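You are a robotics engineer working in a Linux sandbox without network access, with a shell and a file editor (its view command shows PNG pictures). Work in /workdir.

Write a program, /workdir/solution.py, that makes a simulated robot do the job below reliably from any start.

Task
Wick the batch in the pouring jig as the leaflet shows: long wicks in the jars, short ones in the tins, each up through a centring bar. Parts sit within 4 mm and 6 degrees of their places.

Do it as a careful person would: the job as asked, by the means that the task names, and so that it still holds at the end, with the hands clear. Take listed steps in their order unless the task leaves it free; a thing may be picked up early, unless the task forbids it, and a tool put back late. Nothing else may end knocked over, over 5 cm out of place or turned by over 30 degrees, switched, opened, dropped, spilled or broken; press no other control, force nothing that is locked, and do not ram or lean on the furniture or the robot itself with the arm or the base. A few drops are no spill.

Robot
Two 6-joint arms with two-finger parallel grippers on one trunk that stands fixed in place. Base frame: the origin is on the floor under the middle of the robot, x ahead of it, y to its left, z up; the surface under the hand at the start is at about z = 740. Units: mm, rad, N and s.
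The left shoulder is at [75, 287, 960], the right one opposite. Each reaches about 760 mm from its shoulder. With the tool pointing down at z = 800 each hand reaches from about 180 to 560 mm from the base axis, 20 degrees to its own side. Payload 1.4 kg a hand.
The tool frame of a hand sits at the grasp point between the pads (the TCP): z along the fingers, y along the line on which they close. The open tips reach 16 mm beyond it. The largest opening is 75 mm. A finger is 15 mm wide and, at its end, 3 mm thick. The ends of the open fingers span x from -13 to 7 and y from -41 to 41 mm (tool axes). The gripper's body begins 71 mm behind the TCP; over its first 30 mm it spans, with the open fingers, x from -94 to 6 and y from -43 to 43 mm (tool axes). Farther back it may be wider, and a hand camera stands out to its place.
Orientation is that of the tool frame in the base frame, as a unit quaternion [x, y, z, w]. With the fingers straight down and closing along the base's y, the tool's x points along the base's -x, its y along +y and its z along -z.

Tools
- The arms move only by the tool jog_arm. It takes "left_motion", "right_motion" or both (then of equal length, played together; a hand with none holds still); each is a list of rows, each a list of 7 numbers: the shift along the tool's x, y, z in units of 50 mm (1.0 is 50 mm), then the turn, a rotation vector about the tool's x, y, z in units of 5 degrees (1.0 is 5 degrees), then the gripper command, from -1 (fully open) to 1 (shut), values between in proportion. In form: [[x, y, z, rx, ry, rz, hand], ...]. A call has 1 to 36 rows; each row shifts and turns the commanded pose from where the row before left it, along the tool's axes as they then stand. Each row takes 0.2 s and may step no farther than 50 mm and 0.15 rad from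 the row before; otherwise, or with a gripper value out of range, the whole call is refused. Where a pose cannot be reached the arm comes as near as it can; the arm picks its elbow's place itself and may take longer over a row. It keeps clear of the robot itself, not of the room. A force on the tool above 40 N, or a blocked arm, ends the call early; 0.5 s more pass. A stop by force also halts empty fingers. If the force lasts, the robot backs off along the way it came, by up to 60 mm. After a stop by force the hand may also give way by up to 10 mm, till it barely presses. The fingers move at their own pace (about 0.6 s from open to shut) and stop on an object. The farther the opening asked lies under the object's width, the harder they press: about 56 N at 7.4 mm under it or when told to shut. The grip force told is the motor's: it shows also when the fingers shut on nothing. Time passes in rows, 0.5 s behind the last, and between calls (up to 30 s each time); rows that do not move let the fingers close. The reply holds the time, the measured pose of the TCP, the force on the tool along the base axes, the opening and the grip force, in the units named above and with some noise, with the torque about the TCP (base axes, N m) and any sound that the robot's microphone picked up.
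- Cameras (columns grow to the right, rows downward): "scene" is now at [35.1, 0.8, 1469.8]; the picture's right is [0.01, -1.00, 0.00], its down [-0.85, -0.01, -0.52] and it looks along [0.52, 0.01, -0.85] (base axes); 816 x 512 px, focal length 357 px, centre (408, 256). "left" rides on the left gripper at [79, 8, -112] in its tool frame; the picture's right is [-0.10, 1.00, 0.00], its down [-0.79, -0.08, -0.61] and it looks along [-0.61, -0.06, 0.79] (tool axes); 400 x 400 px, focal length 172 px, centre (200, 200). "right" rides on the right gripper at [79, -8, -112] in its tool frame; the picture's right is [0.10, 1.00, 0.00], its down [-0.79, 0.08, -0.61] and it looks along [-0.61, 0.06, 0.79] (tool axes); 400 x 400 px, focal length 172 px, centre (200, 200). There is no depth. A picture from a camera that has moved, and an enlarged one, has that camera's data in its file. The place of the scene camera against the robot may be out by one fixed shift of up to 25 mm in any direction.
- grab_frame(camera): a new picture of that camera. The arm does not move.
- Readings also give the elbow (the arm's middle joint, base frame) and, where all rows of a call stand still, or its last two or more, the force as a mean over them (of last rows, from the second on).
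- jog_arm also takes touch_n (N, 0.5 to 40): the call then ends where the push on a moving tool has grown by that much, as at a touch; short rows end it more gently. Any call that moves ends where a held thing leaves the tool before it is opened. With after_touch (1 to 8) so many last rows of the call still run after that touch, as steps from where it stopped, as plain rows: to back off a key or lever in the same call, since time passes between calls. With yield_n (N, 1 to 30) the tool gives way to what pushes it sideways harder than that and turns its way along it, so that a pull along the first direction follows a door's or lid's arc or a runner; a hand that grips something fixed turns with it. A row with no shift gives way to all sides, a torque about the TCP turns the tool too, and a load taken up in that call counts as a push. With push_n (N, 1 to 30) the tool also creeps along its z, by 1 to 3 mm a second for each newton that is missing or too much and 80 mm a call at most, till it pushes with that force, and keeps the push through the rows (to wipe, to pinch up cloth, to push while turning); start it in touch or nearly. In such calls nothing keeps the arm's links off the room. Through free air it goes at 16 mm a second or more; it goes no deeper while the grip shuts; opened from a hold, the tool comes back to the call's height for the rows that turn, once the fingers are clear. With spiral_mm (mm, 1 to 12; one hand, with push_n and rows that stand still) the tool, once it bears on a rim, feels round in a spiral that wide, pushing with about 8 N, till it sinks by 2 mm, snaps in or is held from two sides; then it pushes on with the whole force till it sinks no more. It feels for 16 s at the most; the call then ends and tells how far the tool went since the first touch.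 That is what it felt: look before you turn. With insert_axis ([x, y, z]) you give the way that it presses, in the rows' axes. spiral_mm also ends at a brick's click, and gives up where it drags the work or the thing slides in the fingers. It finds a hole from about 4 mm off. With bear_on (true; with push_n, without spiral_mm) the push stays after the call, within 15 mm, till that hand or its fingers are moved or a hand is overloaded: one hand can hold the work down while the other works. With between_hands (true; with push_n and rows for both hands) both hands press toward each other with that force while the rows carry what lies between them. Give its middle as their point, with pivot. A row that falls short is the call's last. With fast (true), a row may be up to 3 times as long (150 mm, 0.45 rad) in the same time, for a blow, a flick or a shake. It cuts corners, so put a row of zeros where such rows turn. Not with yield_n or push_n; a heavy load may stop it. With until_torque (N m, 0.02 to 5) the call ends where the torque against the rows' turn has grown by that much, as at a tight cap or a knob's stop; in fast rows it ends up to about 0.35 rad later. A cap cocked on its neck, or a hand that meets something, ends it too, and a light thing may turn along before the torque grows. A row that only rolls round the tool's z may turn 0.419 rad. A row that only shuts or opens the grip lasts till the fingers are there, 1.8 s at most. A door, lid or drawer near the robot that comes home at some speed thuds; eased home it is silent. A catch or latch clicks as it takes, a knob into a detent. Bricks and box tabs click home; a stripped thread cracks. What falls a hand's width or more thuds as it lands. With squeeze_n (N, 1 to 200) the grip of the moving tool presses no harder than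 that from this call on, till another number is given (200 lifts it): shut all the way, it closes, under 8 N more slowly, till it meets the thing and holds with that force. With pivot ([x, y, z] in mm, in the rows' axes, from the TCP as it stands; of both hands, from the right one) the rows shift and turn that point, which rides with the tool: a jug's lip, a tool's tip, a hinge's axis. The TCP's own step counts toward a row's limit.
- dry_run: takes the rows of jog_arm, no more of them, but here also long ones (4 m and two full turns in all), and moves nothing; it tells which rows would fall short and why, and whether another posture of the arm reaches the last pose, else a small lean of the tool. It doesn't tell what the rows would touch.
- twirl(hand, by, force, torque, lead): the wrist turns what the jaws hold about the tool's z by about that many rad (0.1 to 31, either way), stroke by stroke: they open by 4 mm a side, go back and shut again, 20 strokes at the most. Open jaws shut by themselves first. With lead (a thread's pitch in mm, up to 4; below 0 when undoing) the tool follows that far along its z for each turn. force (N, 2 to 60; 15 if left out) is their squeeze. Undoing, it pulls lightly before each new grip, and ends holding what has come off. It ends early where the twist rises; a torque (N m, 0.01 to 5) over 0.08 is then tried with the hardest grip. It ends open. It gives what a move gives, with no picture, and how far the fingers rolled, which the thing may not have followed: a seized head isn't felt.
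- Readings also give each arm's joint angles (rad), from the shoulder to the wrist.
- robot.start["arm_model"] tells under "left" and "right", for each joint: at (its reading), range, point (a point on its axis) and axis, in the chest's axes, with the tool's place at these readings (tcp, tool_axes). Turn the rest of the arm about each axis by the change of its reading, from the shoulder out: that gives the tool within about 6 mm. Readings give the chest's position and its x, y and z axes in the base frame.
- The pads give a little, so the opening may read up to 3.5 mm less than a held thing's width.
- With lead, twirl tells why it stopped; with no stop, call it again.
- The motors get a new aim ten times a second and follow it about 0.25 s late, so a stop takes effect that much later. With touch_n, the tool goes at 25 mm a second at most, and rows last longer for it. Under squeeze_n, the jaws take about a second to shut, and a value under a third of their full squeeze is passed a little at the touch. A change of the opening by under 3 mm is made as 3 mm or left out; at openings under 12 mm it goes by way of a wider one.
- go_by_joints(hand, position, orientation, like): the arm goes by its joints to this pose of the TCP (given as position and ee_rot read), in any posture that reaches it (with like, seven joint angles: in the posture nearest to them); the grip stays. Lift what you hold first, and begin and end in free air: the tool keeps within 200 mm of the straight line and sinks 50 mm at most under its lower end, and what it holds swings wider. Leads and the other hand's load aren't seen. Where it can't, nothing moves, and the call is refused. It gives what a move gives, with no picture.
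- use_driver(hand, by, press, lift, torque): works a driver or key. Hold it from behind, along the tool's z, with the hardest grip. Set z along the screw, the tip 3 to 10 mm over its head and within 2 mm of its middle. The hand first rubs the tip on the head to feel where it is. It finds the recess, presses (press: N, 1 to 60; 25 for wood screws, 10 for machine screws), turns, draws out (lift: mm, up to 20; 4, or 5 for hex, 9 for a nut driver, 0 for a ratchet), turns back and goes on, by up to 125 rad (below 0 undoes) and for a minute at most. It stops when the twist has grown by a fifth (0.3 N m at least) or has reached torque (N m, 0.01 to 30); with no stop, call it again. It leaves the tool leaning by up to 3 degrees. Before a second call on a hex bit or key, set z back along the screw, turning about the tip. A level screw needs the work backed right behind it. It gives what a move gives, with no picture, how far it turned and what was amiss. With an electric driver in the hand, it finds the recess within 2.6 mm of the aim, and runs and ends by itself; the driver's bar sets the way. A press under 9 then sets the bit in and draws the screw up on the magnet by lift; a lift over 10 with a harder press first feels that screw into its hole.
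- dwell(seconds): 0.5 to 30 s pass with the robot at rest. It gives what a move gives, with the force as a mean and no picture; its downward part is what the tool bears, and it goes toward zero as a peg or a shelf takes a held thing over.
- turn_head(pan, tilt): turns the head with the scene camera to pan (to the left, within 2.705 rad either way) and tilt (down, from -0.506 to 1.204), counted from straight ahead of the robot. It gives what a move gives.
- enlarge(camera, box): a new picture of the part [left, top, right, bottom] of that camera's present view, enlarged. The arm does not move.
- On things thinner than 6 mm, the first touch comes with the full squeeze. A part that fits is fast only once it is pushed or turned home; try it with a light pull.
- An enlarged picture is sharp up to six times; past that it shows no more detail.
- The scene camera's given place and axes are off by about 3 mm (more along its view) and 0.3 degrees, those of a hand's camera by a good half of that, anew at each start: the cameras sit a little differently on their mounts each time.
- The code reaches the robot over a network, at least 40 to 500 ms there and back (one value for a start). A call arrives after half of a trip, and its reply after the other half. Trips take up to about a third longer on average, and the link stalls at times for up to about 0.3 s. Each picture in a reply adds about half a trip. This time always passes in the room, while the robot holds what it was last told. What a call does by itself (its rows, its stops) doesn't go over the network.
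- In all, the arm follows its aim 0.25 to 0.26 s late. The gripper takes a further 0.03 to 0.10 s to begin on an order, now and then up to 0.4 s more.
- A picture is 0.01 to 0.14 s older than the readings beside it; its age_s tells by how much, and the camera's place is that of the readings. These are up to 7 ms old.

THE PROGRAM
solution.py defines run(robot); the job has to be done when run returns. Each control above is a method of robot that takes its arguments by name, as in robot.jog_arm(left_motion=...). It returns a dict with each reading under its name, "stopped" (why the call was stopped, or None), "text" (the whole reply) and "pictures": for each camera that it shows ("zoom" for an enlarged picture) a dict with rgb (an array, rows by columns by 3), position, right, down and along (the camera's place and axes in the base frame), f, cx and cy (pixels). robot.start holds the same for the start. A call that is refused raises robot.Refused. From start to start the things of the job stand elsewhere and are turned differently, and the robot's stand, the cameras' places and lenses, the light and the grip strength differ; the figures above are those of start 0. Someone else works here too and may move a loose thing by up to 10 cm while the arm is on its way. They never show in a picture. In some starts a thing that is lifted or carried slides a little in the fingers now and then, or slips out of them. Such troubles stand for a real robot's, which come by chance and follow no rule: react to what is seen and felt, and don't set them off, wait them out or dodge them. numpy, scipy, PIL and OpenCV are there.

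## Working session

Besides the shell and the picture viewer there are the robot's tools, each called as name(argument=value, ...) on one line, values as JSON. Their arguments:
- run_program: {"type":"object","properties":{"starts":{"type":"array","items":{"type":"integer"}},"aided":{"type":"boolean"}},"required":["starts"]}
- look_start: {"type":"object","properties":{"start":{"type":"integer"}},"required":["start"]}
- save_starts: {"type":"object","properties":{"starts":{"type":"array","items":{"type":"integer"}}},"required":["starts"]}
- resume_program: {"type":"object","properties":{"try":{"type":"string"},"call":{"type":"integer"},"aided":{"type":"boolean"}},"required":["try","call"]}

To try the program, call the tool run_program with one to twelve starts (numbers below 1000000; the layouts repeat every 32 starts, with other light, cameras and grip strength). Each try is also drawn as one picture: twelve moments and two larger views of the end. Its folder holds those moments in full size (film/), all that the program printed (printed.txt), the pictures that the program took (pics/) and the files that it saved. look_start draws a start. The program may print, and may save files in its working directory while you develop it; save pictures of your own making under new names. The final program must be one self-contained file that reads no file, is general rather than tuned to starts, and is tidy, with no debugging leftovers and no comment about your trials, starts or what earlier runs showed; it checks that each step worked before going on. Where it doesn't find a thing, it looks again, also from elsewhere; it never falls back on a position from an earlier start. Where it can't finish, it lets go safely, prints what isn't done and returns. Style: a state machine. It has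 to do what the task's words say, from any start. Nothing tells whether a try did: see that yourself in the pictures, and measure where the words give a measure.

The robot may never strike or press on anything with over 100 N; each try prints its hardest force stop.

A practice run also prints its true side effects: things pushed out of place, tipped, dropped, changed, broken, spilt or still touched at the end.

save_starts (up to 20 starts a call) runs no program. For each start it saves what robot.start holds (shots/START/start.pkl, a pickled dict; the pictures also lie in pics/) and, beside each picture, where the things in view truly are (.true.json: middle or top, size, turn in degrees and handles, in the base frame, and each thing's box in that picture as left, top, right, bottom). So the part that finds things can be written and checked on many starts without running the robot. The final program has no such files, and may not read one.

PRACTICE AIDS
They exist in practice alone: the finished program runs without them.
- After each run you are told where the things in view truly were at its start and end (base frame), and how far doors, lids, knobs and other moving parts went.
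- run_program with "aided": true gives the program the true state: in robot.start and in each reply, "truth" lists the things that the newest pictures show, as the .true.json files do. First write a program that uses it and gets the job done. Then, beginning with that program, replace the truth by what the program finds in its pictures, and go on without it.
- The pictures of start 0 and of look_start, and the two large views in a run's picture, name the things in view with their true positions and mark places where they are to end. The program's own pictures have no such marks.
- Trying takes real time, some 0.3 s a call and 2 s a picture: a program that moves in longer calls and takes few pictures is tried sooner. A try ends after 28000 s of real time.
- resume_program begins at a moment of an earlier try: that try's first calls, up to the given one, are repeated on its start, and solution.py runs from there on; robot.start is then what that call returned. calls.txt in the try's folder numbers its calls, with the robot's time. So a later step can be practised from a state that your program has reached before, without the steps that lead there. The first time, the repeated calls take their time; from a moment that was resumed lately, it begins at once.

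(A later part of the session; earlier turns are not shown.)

```bash
cd /workdir && cat src/30_find.py
```

```text
# --------------------------------------------------------------------------------------
# Finding things anywhere on the table
# --------------------------------------------------------------------------------------

AREA_LOW, AREA_HIGH = np.array([120.0, -680.0]), np.array([900.0, 680.0])
CLOTH_TONE = np.array([4.56, 4.81, 5.02])


def warmth(tone):
    return tone[..., 0] - tone[..., 2]


def colour_cast(view):
    """How far the camera's colours are off, judged by the blue cloth on the table."""
    points = grid(np.arange(250, 650, 5), np.arange(-450, 450, 5), [TABLE])
    tone = view.sample(view.project(points[view.shows(points)]))
    by_warmth = tone[np.argsort(warmth(tone))]
    return np.median(by_warmth[len(tone) // 20:len(tone) // 3], 0) - CLOTH_TONE


def is_yellow(tone):
    return (tone @ [0.5, 0.5, -1.0] > 0.44) & (tone[..., 0] - tone[..., 1] < 0.29)


def is_amber(tone):
    return (warmth(tone) > 0.25) & (tone[..., 0] - tone[..., 1] < 0.6)


def is_table(tone):
    return warmth(tone) < -0.25


def plan_view(view, height, mm, yaw=0.0):
    """The view as from straight above, true to scale at this height over the table."""
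    axes = view.pose[:3, :3]
    plane = turn('z', yaw) @ np.c_[[0, mm, 0], [mm, 0, 0], np.r_[AREA_LOW, TABLE + height]] - np.outer(view.eye, UP)
    lens = np.array([[view.f, 0, view.centre[0] - 0.5], [0, view.f, view.centre[1] - 0.5], [0, 0, 1]])
    size = tuple(((AREA_HIGH - AREA_LOW) / mm).astype(int)[::-1])
    return cv2.warpPerspective(view.tone, lens @ axes.T @ plane, size, flags=cv2.INTER_LINEAR | cv2.WARP_INVERSE_MAP)


def kernel_grid(reach, mm):
    steps = np.arange(-int(reach / mm), int(reach / mm) + 1) * mm
    return np.meshgrid(steps, steps, indexing='ij')


def peaks(response, least, apart):
    """The separate peaks, as (row, column), the highest first."""
    top = cv2.dilate(response, np.ones((apart, apart), np.uint8))
    cells = np.argwhere((response == top) & (response > least))
    return cells[np.argsort(-response[tuple(cells.T)])]


def oblongs(mask, half, yaws, mm, least):
    """Places and turns at which an oblong of this size fills the mask."""
    x, y = kernel_grid(np.hypot(*half) + 10, mm)
    best, turns = np.zeros(mask.shape, np.float32), np.zeros(mask.shape)
    for yaw in yaws:
        c, s = np.cos(yaw), np.sin(yaw)
        outside = np.maximum(np.abs(c * x + s * y) - half[0], np.abs(c * y - s * x) - half[1])
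        inner, border = outside < 0, (outside > 3) & (outside < 9)
        response = cv2.filter2D(mask.astype(np.float32), -1, inner / inner.sum() - 0.5 * border / border.sum())
        turns[response > best] = yaw
        best = np.maximum(best, response)
    return [(AREA_LOW + cell * mm, turns[tuple(cell)]) for cell in peaks(best, least, int(24 / mm))]


def circles(view, height, radius, most):
    """Places of level circles at this height over the table."""
    flat = cv2.GaussianBlur(plan_view(view, height, 1.0), (0, 0), 0.8)
    gx, gy = cv2.Sobel(flat, -1, 0, 1) / 8, cv2.Sobel(flat, -1, 1, 0) / 8
    xx, yy, xy = (gx * gx).sum(2), (gy * gy).sum(2), (gx * gy).sum(2)
    size = np.sqrt(xx + yy) + 1e-6
    weight = 1 / (size * (size + 0.03))
    x, y = kernel_grid(radius + 3, 1.0)
    band = np.exp(-0.5 * (np.hypot(x, y) - radius) ** 2)
    double = 2 * np.arctan2(y, x)
    response = (cv2.filter2D(weight * (xx - yy), -1, band * np.cos(double) / band.sum())
                + cv2.filter2D(weight * 2 * xy, -1, band * np.sin(double) / band.sum()))
    places = AREA_LOW + peaks(response, 0.12, 9)
    return places[view.sharp(np.insert(places, 2, TABLE + height, axis=1))][:most]


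def wick_places(view):
    """The clearest circles of a wick's foot, and then those fainter ones that have a stem over them."""
    places = circles(view, 1.0, DISC_RADIUS, 1500)
    stems = [line(foot + 14 * UP, foot + 66 * UP, 8, np.cross(UP, unit(view.eye - foot)), RIDGE)
             for foot in np.insert(places[70:], 2, TABLE, axis=1)]
    if not stems:
        return places
    strength = np.median(Probe(view, np.vstack(stems)).seek(2.0)[1].reshape(-1, 8), 1)
    return np.vstack([places[:70], places[70:][np.argsort(-strength)[:50]]])


def guess_jig(view):
    """Roughly where the jig is, by its wood and its shape; None if nothing is like it."""
    flat = plan_view(view, HEIGHT[JIG], 3.0)
    wood = (warmth(flat) > 0.2) & ~is_yellow(flat)
    for xy, yaw in oblongs(wood, HALF[JIG], np.radians(np.arange(-90, 90, 2)), 3.0, 0.4):
        return standing(JIG, xy, yaw)
    return None


def find_jig(view):
    """The jig in a head view. Its known size also sets the view's camera right."""
    jig, given = guess_jig(view), view.pose
    if jig is None:
        return None
    rises = np.arange(-30, 31, 3)[:, None] * unit(jig.top - view.eye)
    catch(view, jig, [], np.vstack([level_steps(jig, 9) + np.r_[rise, 0, 0, 0] for rise in rises]), blur=2.0)
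    view.pose = shifted(given, (TABLE - jig.position[2]) * UP)
    jig.pose[2, 3] = TABLE
    fit(view, {jig: on_table(jig, 20)}, doubt=spread(0, 0, 10, 0.25, 0.25, 0.25), reaches=(5, 3, 2, 1.5, 1.2, 1.2))
    return jig if match(view, jig)[0] > 0.5 else None


def plate_shift(view, fix):
    """How far ahead of its true place a head view, set right by this fix, has the edge of the robot's plate."""
    shifts = np.arange(-36.0, 37.0)
    points = carry(inverse(fix), grid(PLATE_EDGE + shifts, np.arange(-400, 401, 8), [PLATE_TOP]))
    profile = np.median(view.sample(view.project(points)).reshape(len(shifts), -1, 3), 1)
    change = np.linalg.norm(profile[4:] - profile[:-4], axis=1)
    first = np.argmax(change > 0.4 * change.max())
    return shifts[2 + first + change[first:first + 6].argmax()]


def footprint(thing):
    """What the thing covers of the table: the pose and half sizes of an oblong, and a margin round it."""
    if thing.toppled:
        return frame(thing.middle, turn('z', thing.bearing)), (HEIGHT[thing.kind] / 2, GIRTH[thing.kind]), 0.0
    return thing.pose, HALF.get(thing.kind, (0, 0)), FOOT.get(thing.kind, 0.0)


def footprint_gap(one, other):
    """Roughly how far apart two things stand (below 0 where they would overlap)."""
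    (pose, half, margin), (other_pose, other_half, other_margin) = footprint(one), footprint(other)
    points = grid(*(np.linspace(-size, size, int(size / 3) + 1) for size in half), [0])
    beyond = np.abs(carry(inverse(other_pose) @ pose, points)[:, :2]) - other_half
    return (np.hypot(*np.maximum(beyond, 0).T) + np.minimum(beyond.max(1), 0)).min() - margin - other_margin


def stem_share(view, wick, others, low, high, slack=1.0):
    """The share of the stem between these heights that the view shows; None if it is hidden."""
    across = np.cross(UP, unit(view.eye - wick.position))
    marks = line(carry(wick.pose, low * UP), carry(wick.pose, high * UP), 16, across, RIDGE)
    marks = marks[view.shows(marks[:, :3], [other for other in others if other is not wick])]
    if len(marks) < 5:
        return None
    offset, strength = Probe(view, marks).seek(slack + 1.5)
    return float(np.mean((np.abs(offset) < slack) & (strength > FAINT)))


def stem_end(view, wick, others):
    """How far beyond its believed tip the wick's stem is seen to end; None if no end shows."""
    top, across = HEIGHT[wick.kind], np.cross(UP, unit(view.eye - wick.position))
    marks = line(carry(wick.pose, (top - 24) * UP), carry(wick.pose, (top + 24) * UP), 96, across, RIDGE)
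    offset, strength = Probe(view, marks).seek(1.5)
    stem = strength * (np.abs(offset) < 1.0)
    shown = view.shows(marks[:, :3], [other for other in others if other is not wick])
    stem = np.where(shown, stem / (stem + 0.1), np.nan)
    runs = np.lib.stride_tricks.sliding_window_view(stem, 12).mean(1)
    drops = np.nan_to_num(runs[:-12] - runs[12:])
    end = drops.argmax() + 12
    rounding = STEM_RADIUS * (1 / np.linalg.norm(np.cross(unit(wick.top - view.eye), wick.pose[:3, 2])) - 1)
    return end / 2 - 24 - rounding if drops.max() > 0.35 and np.nanmean(stem[end:]) < 0.25 else None


def find_tip(view, wick, others):
    """Fit a wick that stands in a vessel anew, and lean it till its tip is where the view has it."""
    refit(view, wick, others, spread(1.2, 1.2, 0, 1, 1, 0), spread(1.5, 1.5, 0, 4, 4, 0))
    beyond = stem_end(view, wick, others)
    if beyond is None or abs(beyond) > 8:
        return False
    ray = carry(wick.pose, (HEIGHT[wick.kind] + beyond) * UP) - view.eye
    tip = view.eye + ray * (wick.top[2] - view.eye[2]) / ray[2]
    wick.pose = frame(wick.position, swing(UP, unit(tip - wick.position)))
    return True


def tones(view, thing, others, points):
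    """The colours at those of these points of the thing that are in view."""
    points = carry(thing.pose, points)
    return view.sample(view.project(points[view.shows(points, [o for o in others if o is not thing])]))


def face_points(kind):
    """Points on a bar's top, in a vessel's mouth or on a wick's foot."""
    if kind == BAR:
        return grid(np.linspace(-30, 30, 10), [-5, 5], [HEIGHT[BAR]])
    if kind in VESSELS:
        return np.vstack([compass(12) * radius for radius in (8, 19)]) + HEIGHT[kind] * UP
    return compass(12) * 6.5 + UP


def face_tones(view, thing, others):
    """The colours of the thing's face, or of the flank of a vessel that lies on its side."""
    if not thing.toppled:
        return tones(view, thing, others, face_points(thing.kind))
    flank = compass(12 * (thing.kind in VESSELS)) * 10 + HEIGHT[thing.kind] / 2 * UP
    return tones(view, thing, others, flank)


def right_colour(view, thing, others):
    """Whether the thing is amber, yellow or bare metal, as its kind asks."""
    tone = face_tones(view, thing, others)
    right = (is_yellow(tone) if thing.kind == BAR else is_amber(tone) if thing.kind == JAR else
             np.abs(warmth(tone)) < 0.35)
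    return len(right) < 4 or right.mean() > (0.4 if thing.kind == JAR else 0.6)


def gone(view, thing, others):
    """Whether bare table shows where the thing should be."""
    tone = face_tones(view, thing, others)
    return len(tone) >= 8 and is_table(tone).mean() > 0.6


def on_cloth(view, thing, others):
    """Whether the table's own colour shows round the thing's foot."""
    radius = {BAR: 24, JAR: 36, TIN: 36}.get(thing.kind, 17)
    tone = tones(view, thing, others, compass(24) * radius)
    return len(tone) > 0 and is_table(tone).mean() > (0.5 if thing.kind in WICKS else 0.25)


def sighting(view, thing, others):
    """How sure (0 to 1) the view makes it that the thing is there; None if it is hidden."""
    share, count = match(view, thing, others)
    if count < (40 if thing.kind in VESSELS else 20):
        return None
    if thing.kind in WICKS:
        stem = stem_share(view, thing, others, 14, HEIGHT[thing.kind] - 4)
        if stem is None and thing.toppled:
            return None
        share = min(share, 1.0 if stem is None else stem)
    return 0.0 if gone(view, thing, others) else share


def sighted(view, thing, others):
    return (sighting(view, thing, others) or 0.0) > (0.7 if thing.kind in WICKS else 0.55)


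def pin_down(views, part, others, reach, count):
    """Fit a part to several views at once, within about so many mm and degrees. Gives the share of its edges found."""
    for size in (reach, 1.2):
        sights = [(view, edges(view, part, others)[::1 if part.kind in WICKS else 3]) for view in views]
        covariance = spread(size, size, size / 3, size, size, size * (part.kind not in WICKS))
        part.pose = nudge(part.pose, hunt(sights, part.position, covariance, count))
    return np.mean([match(view, part, others)[0] for view in views])


def borne_out(views, part, others):
    """Whether two views or more, and all but one, show the part. Of a wick in a vessel the stem counts."""
    shares = [stem_share(view, part, others, 12, HEIGHT[part.kind] - 3) if part.kind in WICKS else
              sighting(view, part, others) for view in views]
    return sum((share or 0.0) > 0.6 for share in shares) >= max(len(views) - 1, 2)


def find_askew(views, seat, others):
    """The part that is meant for this seat, however it leans there; None if the views don't show it."""
    leans = np.radians(range(18, 109, 18) if seat.kind in VESSELS else (12, 24))
    fits = []
    for spin in np.vstack([np.zeros(3), *(angle * compass(10) for angle in leans)]):
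        part = Thing(seat.kind, nudge(seat.pose, np.r_[0, 0, 0, spin]))
        if part.kind in VESSELS:
            part.pose = shifted(part.pose, (seat.middle - part.middle) * [1, 1, 0] + 4 * UP)
        if part.kind != BAR:
            part.pose = shifted(part.pose, FOOT[part.kind] * np.sin(lean(part.pose)) * UP)
        fits.append((pin_down(views, part, others, 10 if part.kind in VESSELS else 5, 1000), part))
    part = max(fits, key=lambda entry: entry[0])[1]
    pin_down(views, part, others, 2, 3000)
    return part if borne_out(views, part, others) else None


def foot_shows(view, wick, others):
    """Whether the view has the outline of the wick's foot, without which its place and length are guesses."""
    marks = ring(1.3 * UP, DISC_RADIUS, 32, carry(inverse(wick.pose), view.eye), (-0.95, 2))
    return agreement(view, in_view(view, wick, marks, others)) > 0.75


def tell_lengths(view, found, known):
    """The found parts with their wicks told apart: by the stem, else by what is still missing."""
    told, unclear = [], []
    for thing in found:
        tall = stem_share(view, thing, known + found, 74, 94) if thing.kind in WICKS else 0.0
        (unclear if tall is None or 0.35 < tall < 0.65 else told).append(thing)
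        thing.kind = LONG_WICK if tall and tall > 0.5 else thing.kind
    wanted = [kind for kind in WICKS if sum(thing.kind == kind for thing in known + told) < COUNT[kind]]
    return told + [Thing(wanted[0], thing.pose) for thing in unclear if len(wanted) == 1]


def find_parts(view, known):
    """The parts that stand on the table in this view, apart from the known things."""
    bars = oblongs(is_yellow(plan_view(view, 13, 1.5)), HALF[BAR], np.radians(np.arange(0, 180, 7.5)), 1.5, 0.25)
    rounds = [[standing(JAR, xy) for xy in circles(view, HEIGHT[JAR], VESSEL_RADIUS - 1, 20)]
              + [standing(TIN, xy) for xy in circles(view, HEIGHT[TIN], VESSEL_RADIUS - 0.5, 20)],
              [standing(BAR, xy, yaw) for xy, yaw in bars[:16]],
              [standing(SHORT_WICK, xy) for xy in wick_places(view)]]
    found = []
    for guesses in rounds:
        rated = []
        for thing in guesses:
            others = known + found
            if view.sharp(thing.top[None])[0] and all(footprint_gap(thing, other) > -8 for other in others) \
                    and on_cloth(view, thing, others) and right_colour(view, thing, others):
                catch(view, thing, others, level_steps(thing, 6 if thing.kind == BAR else 3))
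                fit(view, {thing: on_table(thing, 4)}, others, reaches=(2, 1.5))
                rated.append((sighting(view, thing, others) or 0.0, thing))
        for _, thing in sorted(rated, key=lambda entry: -entry[0]):
            others = known + found
            if all(footprint_gap(thing, other) > -3 for other in others) and sighted(view, thing, others) \
                    and right_colour(view, thing, others) and (thing.kind not in WICKS or foot_shows(view, thing, others)):
                found.append(thing)
    return tell_lengths(view, found, known)


def find_toppled(view, kind, known, clutter):
    """The likeliest vessel or wick of this kind that lies on its side, as a list of one or none."""
    mm, pace = (2.0, 10) if kind in VESSELS else (1.0, 3)
    flat = plan_view(view, (FOOT[kind] + GIRTH[kind]) / 2, mm)
    places = oblongs(is_amber(flat) if kind == JAR else ~is_table(flat), (HEIGHT[kind] / 2, GIRTH[kind]),
                     np.radians(np.arange(0, 180, pace)), mm, 0.6)
    guesses = (lying(kind, xy, yaw + flip) for xy, yaw in places for flip in (0, np.pi)
               if np.hypot(*(clutter[:, :2] - xy).T).min(initial=np.inf) > 15)
    found = []
    for thing in itertools.islice((thing for thing in guesses if view.sharp(thing.middle[None])[0]
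                                   and all(footprint_gap(thing, other) > -8 for other in known)), 16):
        for size in (8, 3):
            refit(view, thing, known, on_table(thing, size))
        if sighted(view, thing, known) and right_colour(view, thing, known):
            found.append(thing)
    return sorted(found, key=lambda thing: -sighting(view, thing, known))[:1]


def find_mouth(view, vessel, others):
    """Turn a lying vessel the right way round, by whether the view from along it shows its mouth or its foot."""
    ways = [lying(vessel.kind, vessel.middle, vessel.bearing + flip) for flip in (0, np.pi)]
    away, toward = sorted(ways, key=lambda way: way.pose[:3, 2] @ (view.eye - way.middle))
    others = [other for other in others if other is not vessel]
    if vessel.kind == JAR:
        hollow = agreement(view, in_view(view, toward, jar_lip(), others)) > 0.5
    else:
        tone = tones(view, toward, others, face_points(TIN))
        hollow = is_table(tone).sum() < len(tone) / 2
    vessel.pose = (toward if hollow else away).pose


def surroundings(view, things, yaw):
    """Points on what else stands about, such as leaflets and other kits, and on the table, turned by yaw."""
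    mm = 4.0
    flat = plan_view(view, 0, mm, yaw)
    index = grid(*map(np.arange, flat.shape[:2]))
    cells = np.insert(AREA_LOW + mm * index, 2, TABLE, axis=1) @ turn('z', yaw).T
    covered = np.any([thing.hides(view.eye, cells, hollow=False) for thing in things], 0)
    shown = (view.shows(cells) & ~covered).reshape(flat.shape[:2])
    table = is_table(flat) & shown
    colourful = (cv2.erode(np.uint8(shown), np.ones((5, 5))) > 0) & ~table & (np.ptp(flat, axis=2) > 0.12)
    colourful = cv2.morphologyEx(np.uint8(colourful & (flat.max(2) > 4.2)), cv2.MORPH_OPEN, np.ones((3, 3)))
    pale = np.uint8(shown & (flat.min(2) > np.median(flat[table][:, 2]) + 0.05))
    points, far_edge = [], np.flatnonzero(shown.any(1))[-1] - 3
    for contour in cv2.findContours(pale, cv2.RETR_EXTERNAL, cv2.CHAIN_APPROX_SIMPLE)[0]:
        sheet = cv2.fillConvexPoly(np.zeros_like(pale), cv2.convexHull(contour), 1)
        if cv2.contourArea(contour) * mm ** 2 > 80 ** 2 and sheet[far_edge:].any():
            colourful[sheet > 0] = 0
            columns = np.flatnonzero(sheet[:far_edge].any(0) & (table.sum(0) > 25))[::2]
            rows = sheet.argmax(0)[columns]
            foot = cells.reshape(flat.shape)[rows, columns][~table[rows + 2, columns]]
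            points += [foot + height * turn('z', yaw) @ [0.55, 0, 1] for height in range(0, 200, 12)]
    marked = cells[(colourful.ravel() > 0) & (index % 2 == 0).all(1)]
    rays = (view.eye - marked) / (view.eye[2] - TABLE)
    points += [marked + height * rays for height in (10, 28, 46)]
    cloth = cv2.erode(cv2.morphologyEx(np.uint8(table), cv2.MORPH_CLOSE, np.ones((35, 35))), np.ones((21, 21)))
    return np.vstack(points), cells[(cloth.ravel() > 0) & (index % 4 == 0).all(1)]
```

```bash
cd /workdir && cat src/10_geometry.py src/20_vision.py
```

```text
"""Wick a batch of candles in the pouring jig.

Tins go into pockets 2 and 4 and jars into 1, 3 and 5; then come the short wicks, the long
wicks, and the centring bars, first on the tins and then on the jars.

The head camera finds the things. Each hand camera then fits edge models of the jig and the
parts, which tells where the hand really is and how a part sits in it. Units: mm and rad.
"""
import collections
import contextlib
import enum
import functools
import itertools

import cv2
import numpy as np
from scipy.optimize import linear_sum_assignment
from scipy.spatial import ConvexHull, cKDTree
from scipy.spatial.transform import Rotation

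# --------------------------------------------------------------------------------------
# The things of the job. Each has its origin in the middle of its foot, with z up.
# --------------------------------------------------------------------------------------

TABLE = 740.0
JIG, JAR, TIN, LONG_WICK, SHORT_WICK, BAR = 'jig', 'jar', 'tin', 'long wick', 'short wick', 'bar'
FINGERS = 'fingers'
VESSELS = (JAR, TIN)
WICKS = (LONG_WICK, SHORT_WICK)
COUNT = {JAR: 3, TIN: 2, LONG_WICK: 3, SHORT_WICK: 2, BAR: 5}
HEIGHT = {JIG: 20.5, JAR: 68.0, TIN: 40.0, LONG_WICK: 98.0, SHORT_WICK: 70.0, BAR: 16.0}
HALF = {JIG: (45.0, 205.0), BAR: (35.0, 10.0)}
PITCH, POCKET_RADIUS, POCKET_MOUTH = 80.0, 27.6, 29.5
VESSEL_RADIUS, DISC_RADIUS, STEM_RADIUS = 27.0, 10.0, 1.6
FOOT = {JAR: VESSEL_RADIUS, TIN: VESSEL_RADIUS, LONG_WICK: DISC_RADIUS, SHORT_WICK: DISC_RADIUS}
GIRTH = {JAR: VESSEL_RADIUS, TIN: VESSEL_RADIUS, LONG_WICK: STEM_RADIUS, SHORT_WICK: STEM_RADIUS}
SEAT, FLOOR, LUG = 12.5, 5.2, 6.0
PLATE_EDGE, PLATE_TOP = 164.5, 850.0
UP = np.array([0.0, 0.0, 1.0])


def turn(axis, angle):
    """The rotation about the axis 'x', 'y' or 'z'."""
    c, s = np.cos(angle), np.sin(angle)
    i, j = {'x': (1, 2), 'y': (2, 0), 'z': (0, 1)}[axis]
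    matrix = np.eye(3)
    matrix[i, i], matrix[i, j], matrix[j, i], matrix[j, j] = c, -s, s, c
    return matrix


def frame(position=(0, 0, 0), rotation=None):
    pose = np.eye(4)
    pose[:3, 3] = position
    if rotation is not None:
        pose[:3, :3] = rotation
    return pose


def inverse(pose):
    return frame(-pose[:3, 3] @ pose[:3, :3], pose[:3, :3].T)


def carry(pose, points):
    return np.asarray(points, float) @ pose[:3, :3].T + pose[:3, 3]


def nudge(pose, step):
    """The pose shifted by step[:3] and turned about its own origin by step[3:]."""
    spin = cv2.Rodrigues(np.asarray(step[3:], float))[0]
    return frame(pose[:3, 3] + step[:3], spin @ pose[:3, :3])


def step_between(start, end):
    """The step that nudges one pose into the other."""
    spin = Rotation.from_matrix(end[:3, :3] @ start[:3, :3].T)
    return np.r_[end[:3, 3] - start[:3, 3], spin.as_rotvec()]


def shifted(pose, shift):
    return frame(pose[:3, 3] + shift, pose[:3, :3])


def raised(pose, height):
    """The pose, lifted to this height if it is lower."""
    return shifted(pose, max(height - pose[2, 3], 0) * UP)


def swing(start, end):
    """The least rotation that takes one unit vector to the other."""
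    axis = np.cross(start, end)
    return cv2.Rodrigues(unit(axis) * np.arctan2(np.linalg.norm(axis), start @ end))[0]


def lean(pose):
    return np.arccos(np.clip(pose[2, 2], -1, 1))


def heading(pose):
    return np.arctan2(pose[1, 0], pose[0, 0])


def wrap(angle, period=2 * np.pi):
    return (angle + period / 2) % period - period / 2


def unit(vectors):
    return vectors / (np.linalg.norm(vectors, axis=-1, keepdims=True) + 1e-12)


def grid(*axes):
    return np.stack(np.meshgrid(*axes, indexing='ij'), -1).reshape(-1, len(axes)).astype(float)


def compass(count):
    """Level unit vectors, evenly spread."""
    angle = (np.arange(count) + 0.5) * 2 * np.pi / count
    return np.stack([np.cos(angle), np.sin(angle), np.zeros(count)], 1)


def faces(corners):
    """The planes (normal, offset) of the convex solid round these corners."""
    return np.unique(ConvexHull(corners).equations.round(4), axis=0)


def blocked(eye, points, planes):
    """Which points a convex solid hides from the eye."""
    at_eye = planes[:, :3] @ eye + planes[:, 3]
    slope = (points - eye) @ planes[:, :3].T
    cut = -at_eye / np.where(np.abs(slope) < 1e-9, 1e-9, slope)
    enter = np.where(slope < 0, cut, 0.0).max(1)
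    leave = np.where(slope >= 0, cut, 1.0).min(1)
    return enter < leave


@functools.lru_cache(None)
def solid(kind):
    """A convex stand-in for the thing, for what it hides."""
    top = HEIGHT[kind]
    if kind in HALF:
        (x, y), bottom = HALF[kind], LUG if kind == BAR else 0.0
        return faces(grid([-x - 0.5, x + 0.5], [-y - 0.5, y + 0.5], [bottom, top - 0.1]))
    rim = compass(16) * (GIRTH[kind] + 1.0)
    return faces(np.vstack([rim, rim + top * UP]))


class Thing:
    """The jig or a part, where it is believed to be."""

    def __init__(self, kind, pose):
        self.kind, self.pose, self.pinched = kind, pose, False

    def hides(self, eye, points, hollow=True):
        """Which points the thing hides from the eye. Vessels and pockets can be looked into."""
        back, top = inverse(self.pose), HEIGHT[self.kind]
        eye, points = carry(back, eye), carry(back, points)
        hidden = blocked(eye, points, solid(self.kind))
        if hollow and self.kind in (JIG, *VESSELS) and eye[2] > top:
            mouth = eye + (points - eye) * (eye[2] - top) / np.maximum(eye[2] - points[:, 2:], 1)
            middle = np.round(points / PITCH) * [0, PITCH * (self.kind == JIG), 0]
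            hidden &= np.max([np.hypot(*(at - middle)[:, :2].T) for at in (mouth, points)], 0) > VESSEL_RADIUS - 4
        return hidden

    @property
    def position(self):
        return self.pose[:3, 3]

    @property
    def top(self):
        return carry(self.pose, HEIGHT[self.kind] * UP)

    @property
    def middle(self):
        return (self.position + self.top) / 2

    @property
    def toppled(self):
        return self.pose[2, 2] < 0.5

    @property
    def bearing(self):
        """The direction in which the top lies from the foot."""
        return np.arctan2(self.pose[1, 2], self.pose[0, 2])


def standing(kind, xy, yaw=0.0):
    return Thing(kind, frame([xy[0], xy[1], TABLE], turn('z', yaw)))


def lying(kind, xy, bearing):
    """A vessel or a wick on its side, with its middle over this place."""
    dip = np.arcsin((FOOT[kind] - GIRTH[kind]) / HEIGHT[kind])
    axes = turn('z', bearing) @ turn('y', np.pi / 2 + dip)
    return Thing(kind, frame(np.r_[xy[:2] - HEIGHT[kind] / 2 * axes[:2, 2], TABLE + FOOT[kind]], axes))


# --------------------------------------------------------------------------------------
# Pictures, and edge models fitted to them
# --------------------------------------------------------------------------------------

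STEP, YELLOW, RIDGE = range(3)
BAR_HUE = np.array([-0.35, 0.9, -0.42])
FAINT = 0.06


class View:
    """A picture and enlarged parts of it, pasted into one."""

    def __init__(self, pictures):
        pictures = sorted(pictures, key=lambda picture: picture['f'])
        sharpest = pictures[-1]
        axes = np.stack([sharpest[name] for name in ('right', 'down', 'along')], 1)
        self.pose = frame(sharpest['position'], Rotation.from_matrix(axes).as_matrix())
        self.f = sharpest['f']
        boxes = np.array([np.r_[-p['cx'], -p['cy'], np.array(p['rgb'].shape[1::-1]) - (p['cx'], p['cy'])]
                          * self.f / p['f'] for p in pictures])
        self.centre = -boxes[:, :2].min(0)
        size = tuple((boxes[:, 2:].max(0) + self.centre).astype(int))
        rgb = np.zeros((size[1], size[0], 3), np.uint8)
        self.grain = np.zeros(size[::-1], np.float32)
        for picture, box in zip(pictures, boxes + np.tile(self.centre, 2)):
            scale = self.f / picture['f']
            warp = np.c_[scale * np.eye(2), box[:2] + scale / 2 - 0.5]
            cv2.warpAffine(np.ascontiguousarray(picture['rgb'], np.uint8), warp, size, rgb,
                           cv2.INTER_CUBIC, cv2.BORDER_TRANSPARENT)
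            left, top, right, bottom = np.round(box + scale * np.array([3, 3, -3, -3])).astype(int)
            self.grain[top:bottom, left:right] = scale
        self.tone = cv2.GaussianBlur(np.log(rgb.astype(np.float32) + 12), (0, 0), 0.7)
        self.screens = []

    @property
    def eye(self):
        return self.pose[:3, 3]

    def depth(self, points):
        return (points - self.eye) @ self.pose[:3, 2]

    def project(self, points):
        local = (points - self.eye) @ self.pose[:3, :3]
        return self.centre + self.f * local[..., :2] / np.maximum(local[..., 2:], 1.0)

    def sample(self, pixels, image=None):
        image = self.tone if image is None else image
        flat = pixels.reshape(-1, 2)
        padded = np.zeros((len(flat) // 1024 + 1, 1024, 2), np.float32)
        padded.reshape(-1, 2)[:len(flat)] = np.clip(flat - 0.5, -9, 9999)
        found = cv2.remap(image, padded, None, cv2.INTER_LINEAR, borderMode=cv2.BORDER_REPLICATE)
        return found.reshape(-1, *image.shape[2:])[:len(flat)].reshape(*pixels.shape[:-1], *image.shape[2:])

    def sharp(self, points):
        """Which points lie in the most enlarged part of the picture."""
        return (self.depth(points) > 30) & (np.abs(self.sample(self.project(points), self.grain) - 1) < 0.1)

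    def screen(self, pose, planes):
        """Note a convex piece of the robot that stands in the view."""
        self.screens.append((inverse(self.pose) @ pose, planes))

    def shows(self, points, others=()):
        """Which points lie in the picture with neither the robot nor these things before them."""
        seen = (self.depth(points) > 30) & (self.sample(self.project(points), self.grain) > 0.9)
        for pose, planes in self.screens:
            back = inverse(self.pose @ pose)
            seen[seen] = ~blocked(carry(back, self.eye), carry(back, points[seen]), planes)
        for thing in others:
            seen[seen] = ~thing.hides(self.eye, points[seen])
        return seen


def line(start, end, count, outward, style=STEP):
    """Edge marks, one a row: point, direction, outward side, style."""
    start, end = np.array(start, float), np.array(end, float)
    points = start + (np.arange(count)[:, None] + 0.5) / count * (end - start)
    return np.c_[points, np.tile(np.r_[unit(end - start), outward, style], (count, 1))]


def ring(centre, radius, count, eye=None, facing=(-2, 2)):
    """Edge marks on a level circle, where its outward side faces the eye by so much."""
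    out = compass(count)
    points = np.array(centre, float) + radius * out
    marks = np.c_[points, np.cross(UP, out), out, np.full(count, STEP)]
    if eye is None:
        return marks
    toward = (out * unit((eye - points) * [1, 1, 0])).sum(1)
    return marks[(toward > facing[0]) & (toward < facing[1])]


def box_edges(low, high, eye, spacing, style, inset, creases=False):
    """Edge marks on a box's outline, and with creases also between the faces in view."""
    corners, marks = np.array([low, high], float), []
    for along in range(3):
        i, j = (axis for axis in range(3) if axis != along)
        for a, b in itertools.product((0, 1), repeat=2):
            lit = [(eye[axis] - corners[side, axis]) * (2 * side - 1) > 0 for axis, side in ((i, a), (j, b))]
            if sum(lit) == 1 or (creases and all(lit)):
                ends, outward = corners.copy(), np.zeros(3)
                ends[:, i], ends[:, j] = corners[a, i], corners[b, j]
                ends[:, along] += inset, -inset
                outward[i], outward[j] = 2 * a - 1, 2 * b - 1
                count = int((ends[1, along] - ends[0, along]) / spacing)
                if count > 0:
                    marks.append(line(*ends, count, unit(outward), style))
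    return np.vstack(marks)


def jig_edges(eye):
    (x, y), top = HALF[JIG], HEIGHT[JIG]
    marks = [box_edges((0.1 - x, 0.1 - y, 0.8), (x - 0.1, y - 0.1, top), eye, 6, STEP, 9, creases=True)]
    for offset in PITCH * np.arange(-2, 3):
        marks += [ring((0, offset, top + 1.5), POCKET_MOUTH, 36, eye, (0.5, 2)),
                  ring((0, offset, top - 1.5), POCKET_RADIUS, 36, eye, (-2, -0.5)),
                  ring((0, offset, SEAT + 0.5), POCKET_RADIUS, 36, eye, (-2, -0.5))]
    return np.vstack(marks)


def jar_lip():
    return ring(HEIGHT[JAR] * UP, VESSEL_RADIUS - 2.9, 40)


def vessel_edges(kind, eye):
    top, radius = HEIGHT[kind], VESSEL_RADIUS - 0.2
    marks = [ring((top - 0.5) * UP, radius, 60, None if eye[2] > top else eye, (0.1, 2))]
    if kind == JAR and eye[2] > top:
        marks.append(jar_lip())
    away = np.hypot(*eye[:2])
    if away > radius + 5:
        marks.append(ring(1.2 * UP, radius + 0.2, 48, None if eye[2] < 0 else eye, (0.1, 2)))
        for side in (-1, 1):
            out = turn('z', side * np.arccos(radius / away)) @ (eye * [1, 1, 0]) / away
            marks.append(line(radius * out + 3 * UP, radius * out + (top - 3) * UP, int(top / 4), out))
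    return np.vstack(marks)


def wick_edges(kind, eye, pinched):
    """A pinched wick gives along the line of the fingers, so the sides of its foot tell nothing."""
    top, toward = HEIGHT[kind], unit(eye * [1, 1, 0])
    across = np.cross(UP, toward)
    tip = line(top * UP - 0.3 * across, top * UP + 0.3 * across, 3, UP)
    foot = [ring(1.3 * UP, DISC_RADIUS, 96, eye, facing) for facing in ((-0.97, -0.8), (0.85, 2))] if pinched else \
        [ring(1.3 * UP, DISC_RADIUS, 32, eye, (-0.95, 2))]
    return np.vstack([*foot, tip, line(14 * UP, (top - 3) * UP, int(top / 2.5), across, RIDGE)])


def bar_edges(eye):
    (x, y), top = HALF[BAR], HEIGHT[BAR]
    body = box_edges((0.3 - x, -y, LUG + 0.2), (x - 0.3, y, top - 0.3), eye, 2.0, YELLOW, 2.5)
    unclear = (body[:, 2] < top - 1) & (np.abs(body[:, 0]) > 23)
    lugs = ring(0.3 * UP, 33.0, 100, eye, (0.5, 2))
    lugs[:, 9] = YELLOW
    return np.vstack([body[~unclear], lugs[np.abs(lugs[:, 1]) < 8], ring((top - 0.5) * UP, 2.2, 10)])


def finger_edges():
    """The outline of the open fingers, in the tool frame."""
    outer = np.array([[8, 39.8, 5.8], [8, 43.2, -13.2], [8, 44.2, -17.2], [8, 50.7, -32.2]])
    inner = np.array([[-5, 37.5, 13.8], [-10, 37.5, 8.3], [-11, 37.5, 6.8], [-20, 37.5, -4.2]])
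    return np.vstack([line(*(path[k:k + 2] * [1, side, 1]), 10, (0, out * side, 0))
                      for side in (-1, 1) for path, out in ((outer, 1), (inner, -1)) for k in (0, 2)])


def in_view(view, thing, marks, others):
    """Those of these marks of the thing that the view should show, in the base frame."""
    marks[:, :9] = (marks[:, :9].reshape(-1, 3) @ thing.pose[:3, :3].T).reshape(-1, 9)
    marks[:, :3] += thing.position
    return marks[view.shows(marks[:, :3], [other for other in others if other is not thing])]


def edges(view, thing, others=()):
    eye, kind = carry(inverse(thing.pose), view.eye), thing.kind
    marks = (jig_edges(eye) if kind == JIG else bar_edges(eye) if kind == BAR else
             vessel_edges(kind, eye) if kind in VESSELS else
             wick_edges(kind, eye, thing.pinched) if kind in WICKS else finger_edges())
    return in_view(view, thing, marks, others)


class Probe:
    """Edge marks as they lie in a view, with the means to feel for the edges there."""

    def __init__(self, view, marks):
        self.view, self.points, self.style = view, marks[:, :3], marks[:, 9]
        self.pixels = view.project(self.points)
        self.along = unit(view.project(self.points + 0.1 * marks[:, 3:6]) - self.pixels)
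        self.across = self.along[:, ::-1] * [-1, 1]
        outward = view.project(self.points + 0.1 * marks[:, 6:9]) - self.pixels
        self.across *= np.where((self.across * outward).sum(1) < 0, -1, 1)[:, None]
        self.scale = view.f / view.depth(self.points)
        self.grain = np.maximum(view.sample(self.pixels, view.grain), 0.3 * self.scale)

    def strength(self, pixels, blur=0.0):
        """How much each of these pixels (..., marks, 2) looks like its mark's edge."""
        ridge = self.style == RIDGE
        gap = np.maximum(self.grain, blur * self.scale) + ridge * 1.2 * STEM_RADIUS * self.scale
        inner, outer = (self.view.sample(pixels + side * gap[:, None] * self.across) for side in (-1, 1))
        found = np.linalg.norm(inner - outer, axis=-1)
        yellow = self.style == YELLOW
        found[..., yellow] = np.maximum((inner - outer)[..., yellow, :] @ BAR_HUE, 0)
        if ridge.any():
            spread = (0.6 * STEM_RADIUS * self.scale[:, None] * self.across)[ridge]
            middle = sum(self.view.sample(pixels[..., ridge, :] + side * spread) for side in (-1, 0, 1)) / 3
            both = ((middle - inner[..., ridge, :]) * (middle - outer[..., ridge, :])).sum(-1)
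            found[..., ridge] = np.sqrt(np.maximum(both, 0))
        return found

    def seek(self, reach):
        """How far (mm) across each mark the likeliest edge within reach lies, and its strength."""
        reach = np.maximum(reach * self.scale, 2.0 * self.grain)
        share = np.linspace(-1, 1, 25)
        pixels = self.pixels + (share[:, None] * reach)[..., None] * self.across
        found = sum(self.strength(pixels + side * self.grain[:, None] * self.along) for side in (-1, 0, 1)) / 3
        peak = (found[1:-1] >= found[:-2]) & (found[1:-1] > found[2:])
        best = (found[1:-1] * peak * np.exp(-share[1:-1, None] ** 2)).argmax(0)
        column = np.arange(len(best))
        before, at, after = (found[best + k, column] for k in range(3))
        fine = np.clip(0.5 * (before - after) / np.minimum(before - 2 * at + after, -1e-6), -0.5, 0.5)
        return (share[best + 1] + fine / 12) * reach / self.scale, at * peak[best, column]

    def sway(self, about):
        """How far (mm) each mark moves across itself for a small step of its body about a point."""
        axes = self.view.pose[:3, :3]
        slant = (self.across * (self.pixels - self.view.centre)).sum(1) / self.view.f
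        push = self.across @ axes[:, :2].T - slant[:, None] * axes[:, 2]
        return np.c_[push, np.cross(self.points - about, push)]

    def score(self, steps, about, blur):
        """How well the marks lie on edges after each of these steps of their body."""
        spins = Rotation.from_rotvec(steps[:, 3:]).as_matrix()
        scores = []
        for part in np.array_split(np.arange(len(steps)), len(steps) // 500 + 1):
            points = (self.points - about) @ spins[part].transpose(0, 2, 1) + about + steps[part, None, :3]
            found = self.strength(self.view.project(points), blur)
            scores.append((found / (found + 0.25)).mean(1))
        return np.concatenate(scores)


def agreement(view, marks):
    """The share of these marks that lie on edges."""
    if len(marks) < 8:
        return 0.0
    probe = Probe(view, marks)
    offset, strength = probe.seek(2.0)
    near = np.abs(offset) < 0.5 + 0.5 * probe.grain / probe.scale
    return float(np.mean(near & (strength > FAINT)))


def match(view, thing, others=()):
    """The share of the thing's edges that are where they should be, and how many are in view."""
    marks = edges(view, thing, others)
    return agreement(view, marks), len(marks)


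def fit(view, beliefs, others=(), doubt=None, about=None, taken=(0,) * 6, hunches=None, reaches=(3, 2, 1.5, 1.2)):
    """Move things, and with a doubt the camera too, till their edges lie on those in the view.

    beliefs maps each thing to the covariance of a step of it; doubt is that of the camera's
    step about a point, of which some may be taken already. hunches has steps of things to
    begin from. Gives the camera's whole step and what doubt is left of it.
    """
    things = list(beliefs)
    about = view.eye.copy() if about is None else about
    pivot, starts = frame(about), [thing.pose for thing in things]
    mount = inverse(nudge(pivot, taken)) @ view.pose
    prior = np.zeros((len(things) * 6 + 6,) * 2)
    for k, covariance in enumerate([np.zeros((6, 6)) if doubt is None else doubt, *beliefs.values()]):
        prior[6 * k:6 * k + 6, 6 * k:6 * k + 6] = np.linalg.inv(covariance + 1e-10 * np.eye(6))
    steps, normal = np.hstack([taken, *((hunches or {}).get(thing, np.zeros(6)) for thing in things)]), prior
    for k, thing in enumerate(things, 1):
        thing.pose = nudge(thing.pose, steps[6 * k:6 * k + 6])
    for reach in reaches:
        slopes, gaps, noises = [np.zeros((0, len(prior)))], [[]], [[]]
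        for k, thing in enumerate(things, 1):
            marks = edges(view, thing, others)
            if len(marks) < 8:
                continue
            probe = Probe(view, marks)
            offset, strength = probe.seek(reach)
            slope = np.zeros((len(marks), len(prior)))
            slope[:, :6], slope[:, 6 * k:6 * k + 6] = -probe.sway(about), probe.sway(thing.position)
            found = strength > FAINT
            slopes.append(slope[found])
            gaps.append((offset + slope @ steps)[found])
            noises.append((0.25 + 0.3 * probe.grain / probe.scale)[found])
        slope, gap, noise = np.vstack(slopes), np.concatenate(gaps), np.concatenate(noises)
        for slack in (reach, reach / 2, reach / 4):
            weight = 0.15 / noise ** 2 / (1 + ((gap - slope @ steps) / np.maximum(noise, slack)) ** 2)
            normal = prior + slope.T @ (weight[:, None] * slope)
            steps = np.linalg.solve(normal, slope.T @ (weight * gap))
        view.pose = nudge(pivot, steps[:6]) @ mount
        for k, thing in enumerate(things, 1):
            thing.pose = nudge(starts[k - 1], steps[6 * k:6 * k + 6])
    return steps[:6], np.linalg.inv(normal)[:6, :6]


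def spread(*sizes):
    """The covariance of a step with these standard deviations, in mm and in degrees."""
    return np.diag(np.r_[sizes[:3], np.radians(sizes[3:])] ** 2)


def on_table(thing, size):
    """The covariance of a thing that rests on the table somewhere near its believed place."""
    return spread(size, size, 0, 0, 0, 2 * size if thing.kind in HALF or thing.toppled else 0)


def catch(view, thing, others, steps, blur=1.5):
    """Move the thing by the one of these steps that lays its edges best."""
    marks = edges(view, thing, others)
    if len(marks) >= 8:
        scores = Probe(view, marks).score(steps, thing.position, blur)
        thing.pose = nudge(thing.pose, steps[scores.argmax()])


def hunt(sights, about, covariance, count):
    """The step of a body, from among those the covariance allows, that best lays its marks in these views."""
    best, random = np.zeros(6), np.random.default_rng(0)
    probes = [Probe(view, marks) for view, marks in sights if len(marks) >= 8]
    if not probes:
        return best
    sway = np.vstack([probe.sway(about) for probe in probes])
    for _ in range(8):
        width = np.sqrt(np.mean(((sway @ covariance) * sway).sum(1)))
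        steps = best + random.multivariate_normal(np.zeros(6), covariance, count, check_valid='ignore')
        steps[0] = best
        scores = sum(probe.score(steps, about, np.clip(width / 3, 0.5, 5)) for probe in probes)
        leaders = steps[np.argsort(-scores)[:count // 50]]
        best, covariance = leaders[0], 0.15 * covariance + 0.15 * np.cov(leaders.T)
        if width < 2:
            break
    return best


def refit(view, thing, others, *covariances):
    """Fit a thing within the first of these covariances that no other clearly beats. Gives its index."""
    start, matches, poses = thing.pose, [], []
    for covariance in covariances:
        thing.pose = start
        hunch = hunt([(view, edges(view, thing, others))], thing.position, covariance, 600)
        fit(view, {thing: covariance}, others, hunches={thing: hunch}, reaches=(2, 1.5, 1.2, 1.2))
        matches.append(match(view, thing, others))
        poses.append(thing.pose)
    best, count = max(matches)
    chosen = next(k for k, (share, _) in enumerate(matches) if best < 0.6 or share >= best - max(0.15, 9 / count))
    thing.pose, thing.fits = poses[chosen], (matches[0][0], matches[-1][0])
    return chosen


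def level_steps(thing, reach):
    shifts, yaws = np.arange(-reach, reach + 0.1, 1.5), [-8, -4, 0, 4, 8] if thing.kind == BAR or thing.toppled else [0]
    return grid(shifts, shifts, [0], [0], [0], np.radians(yaws))
```

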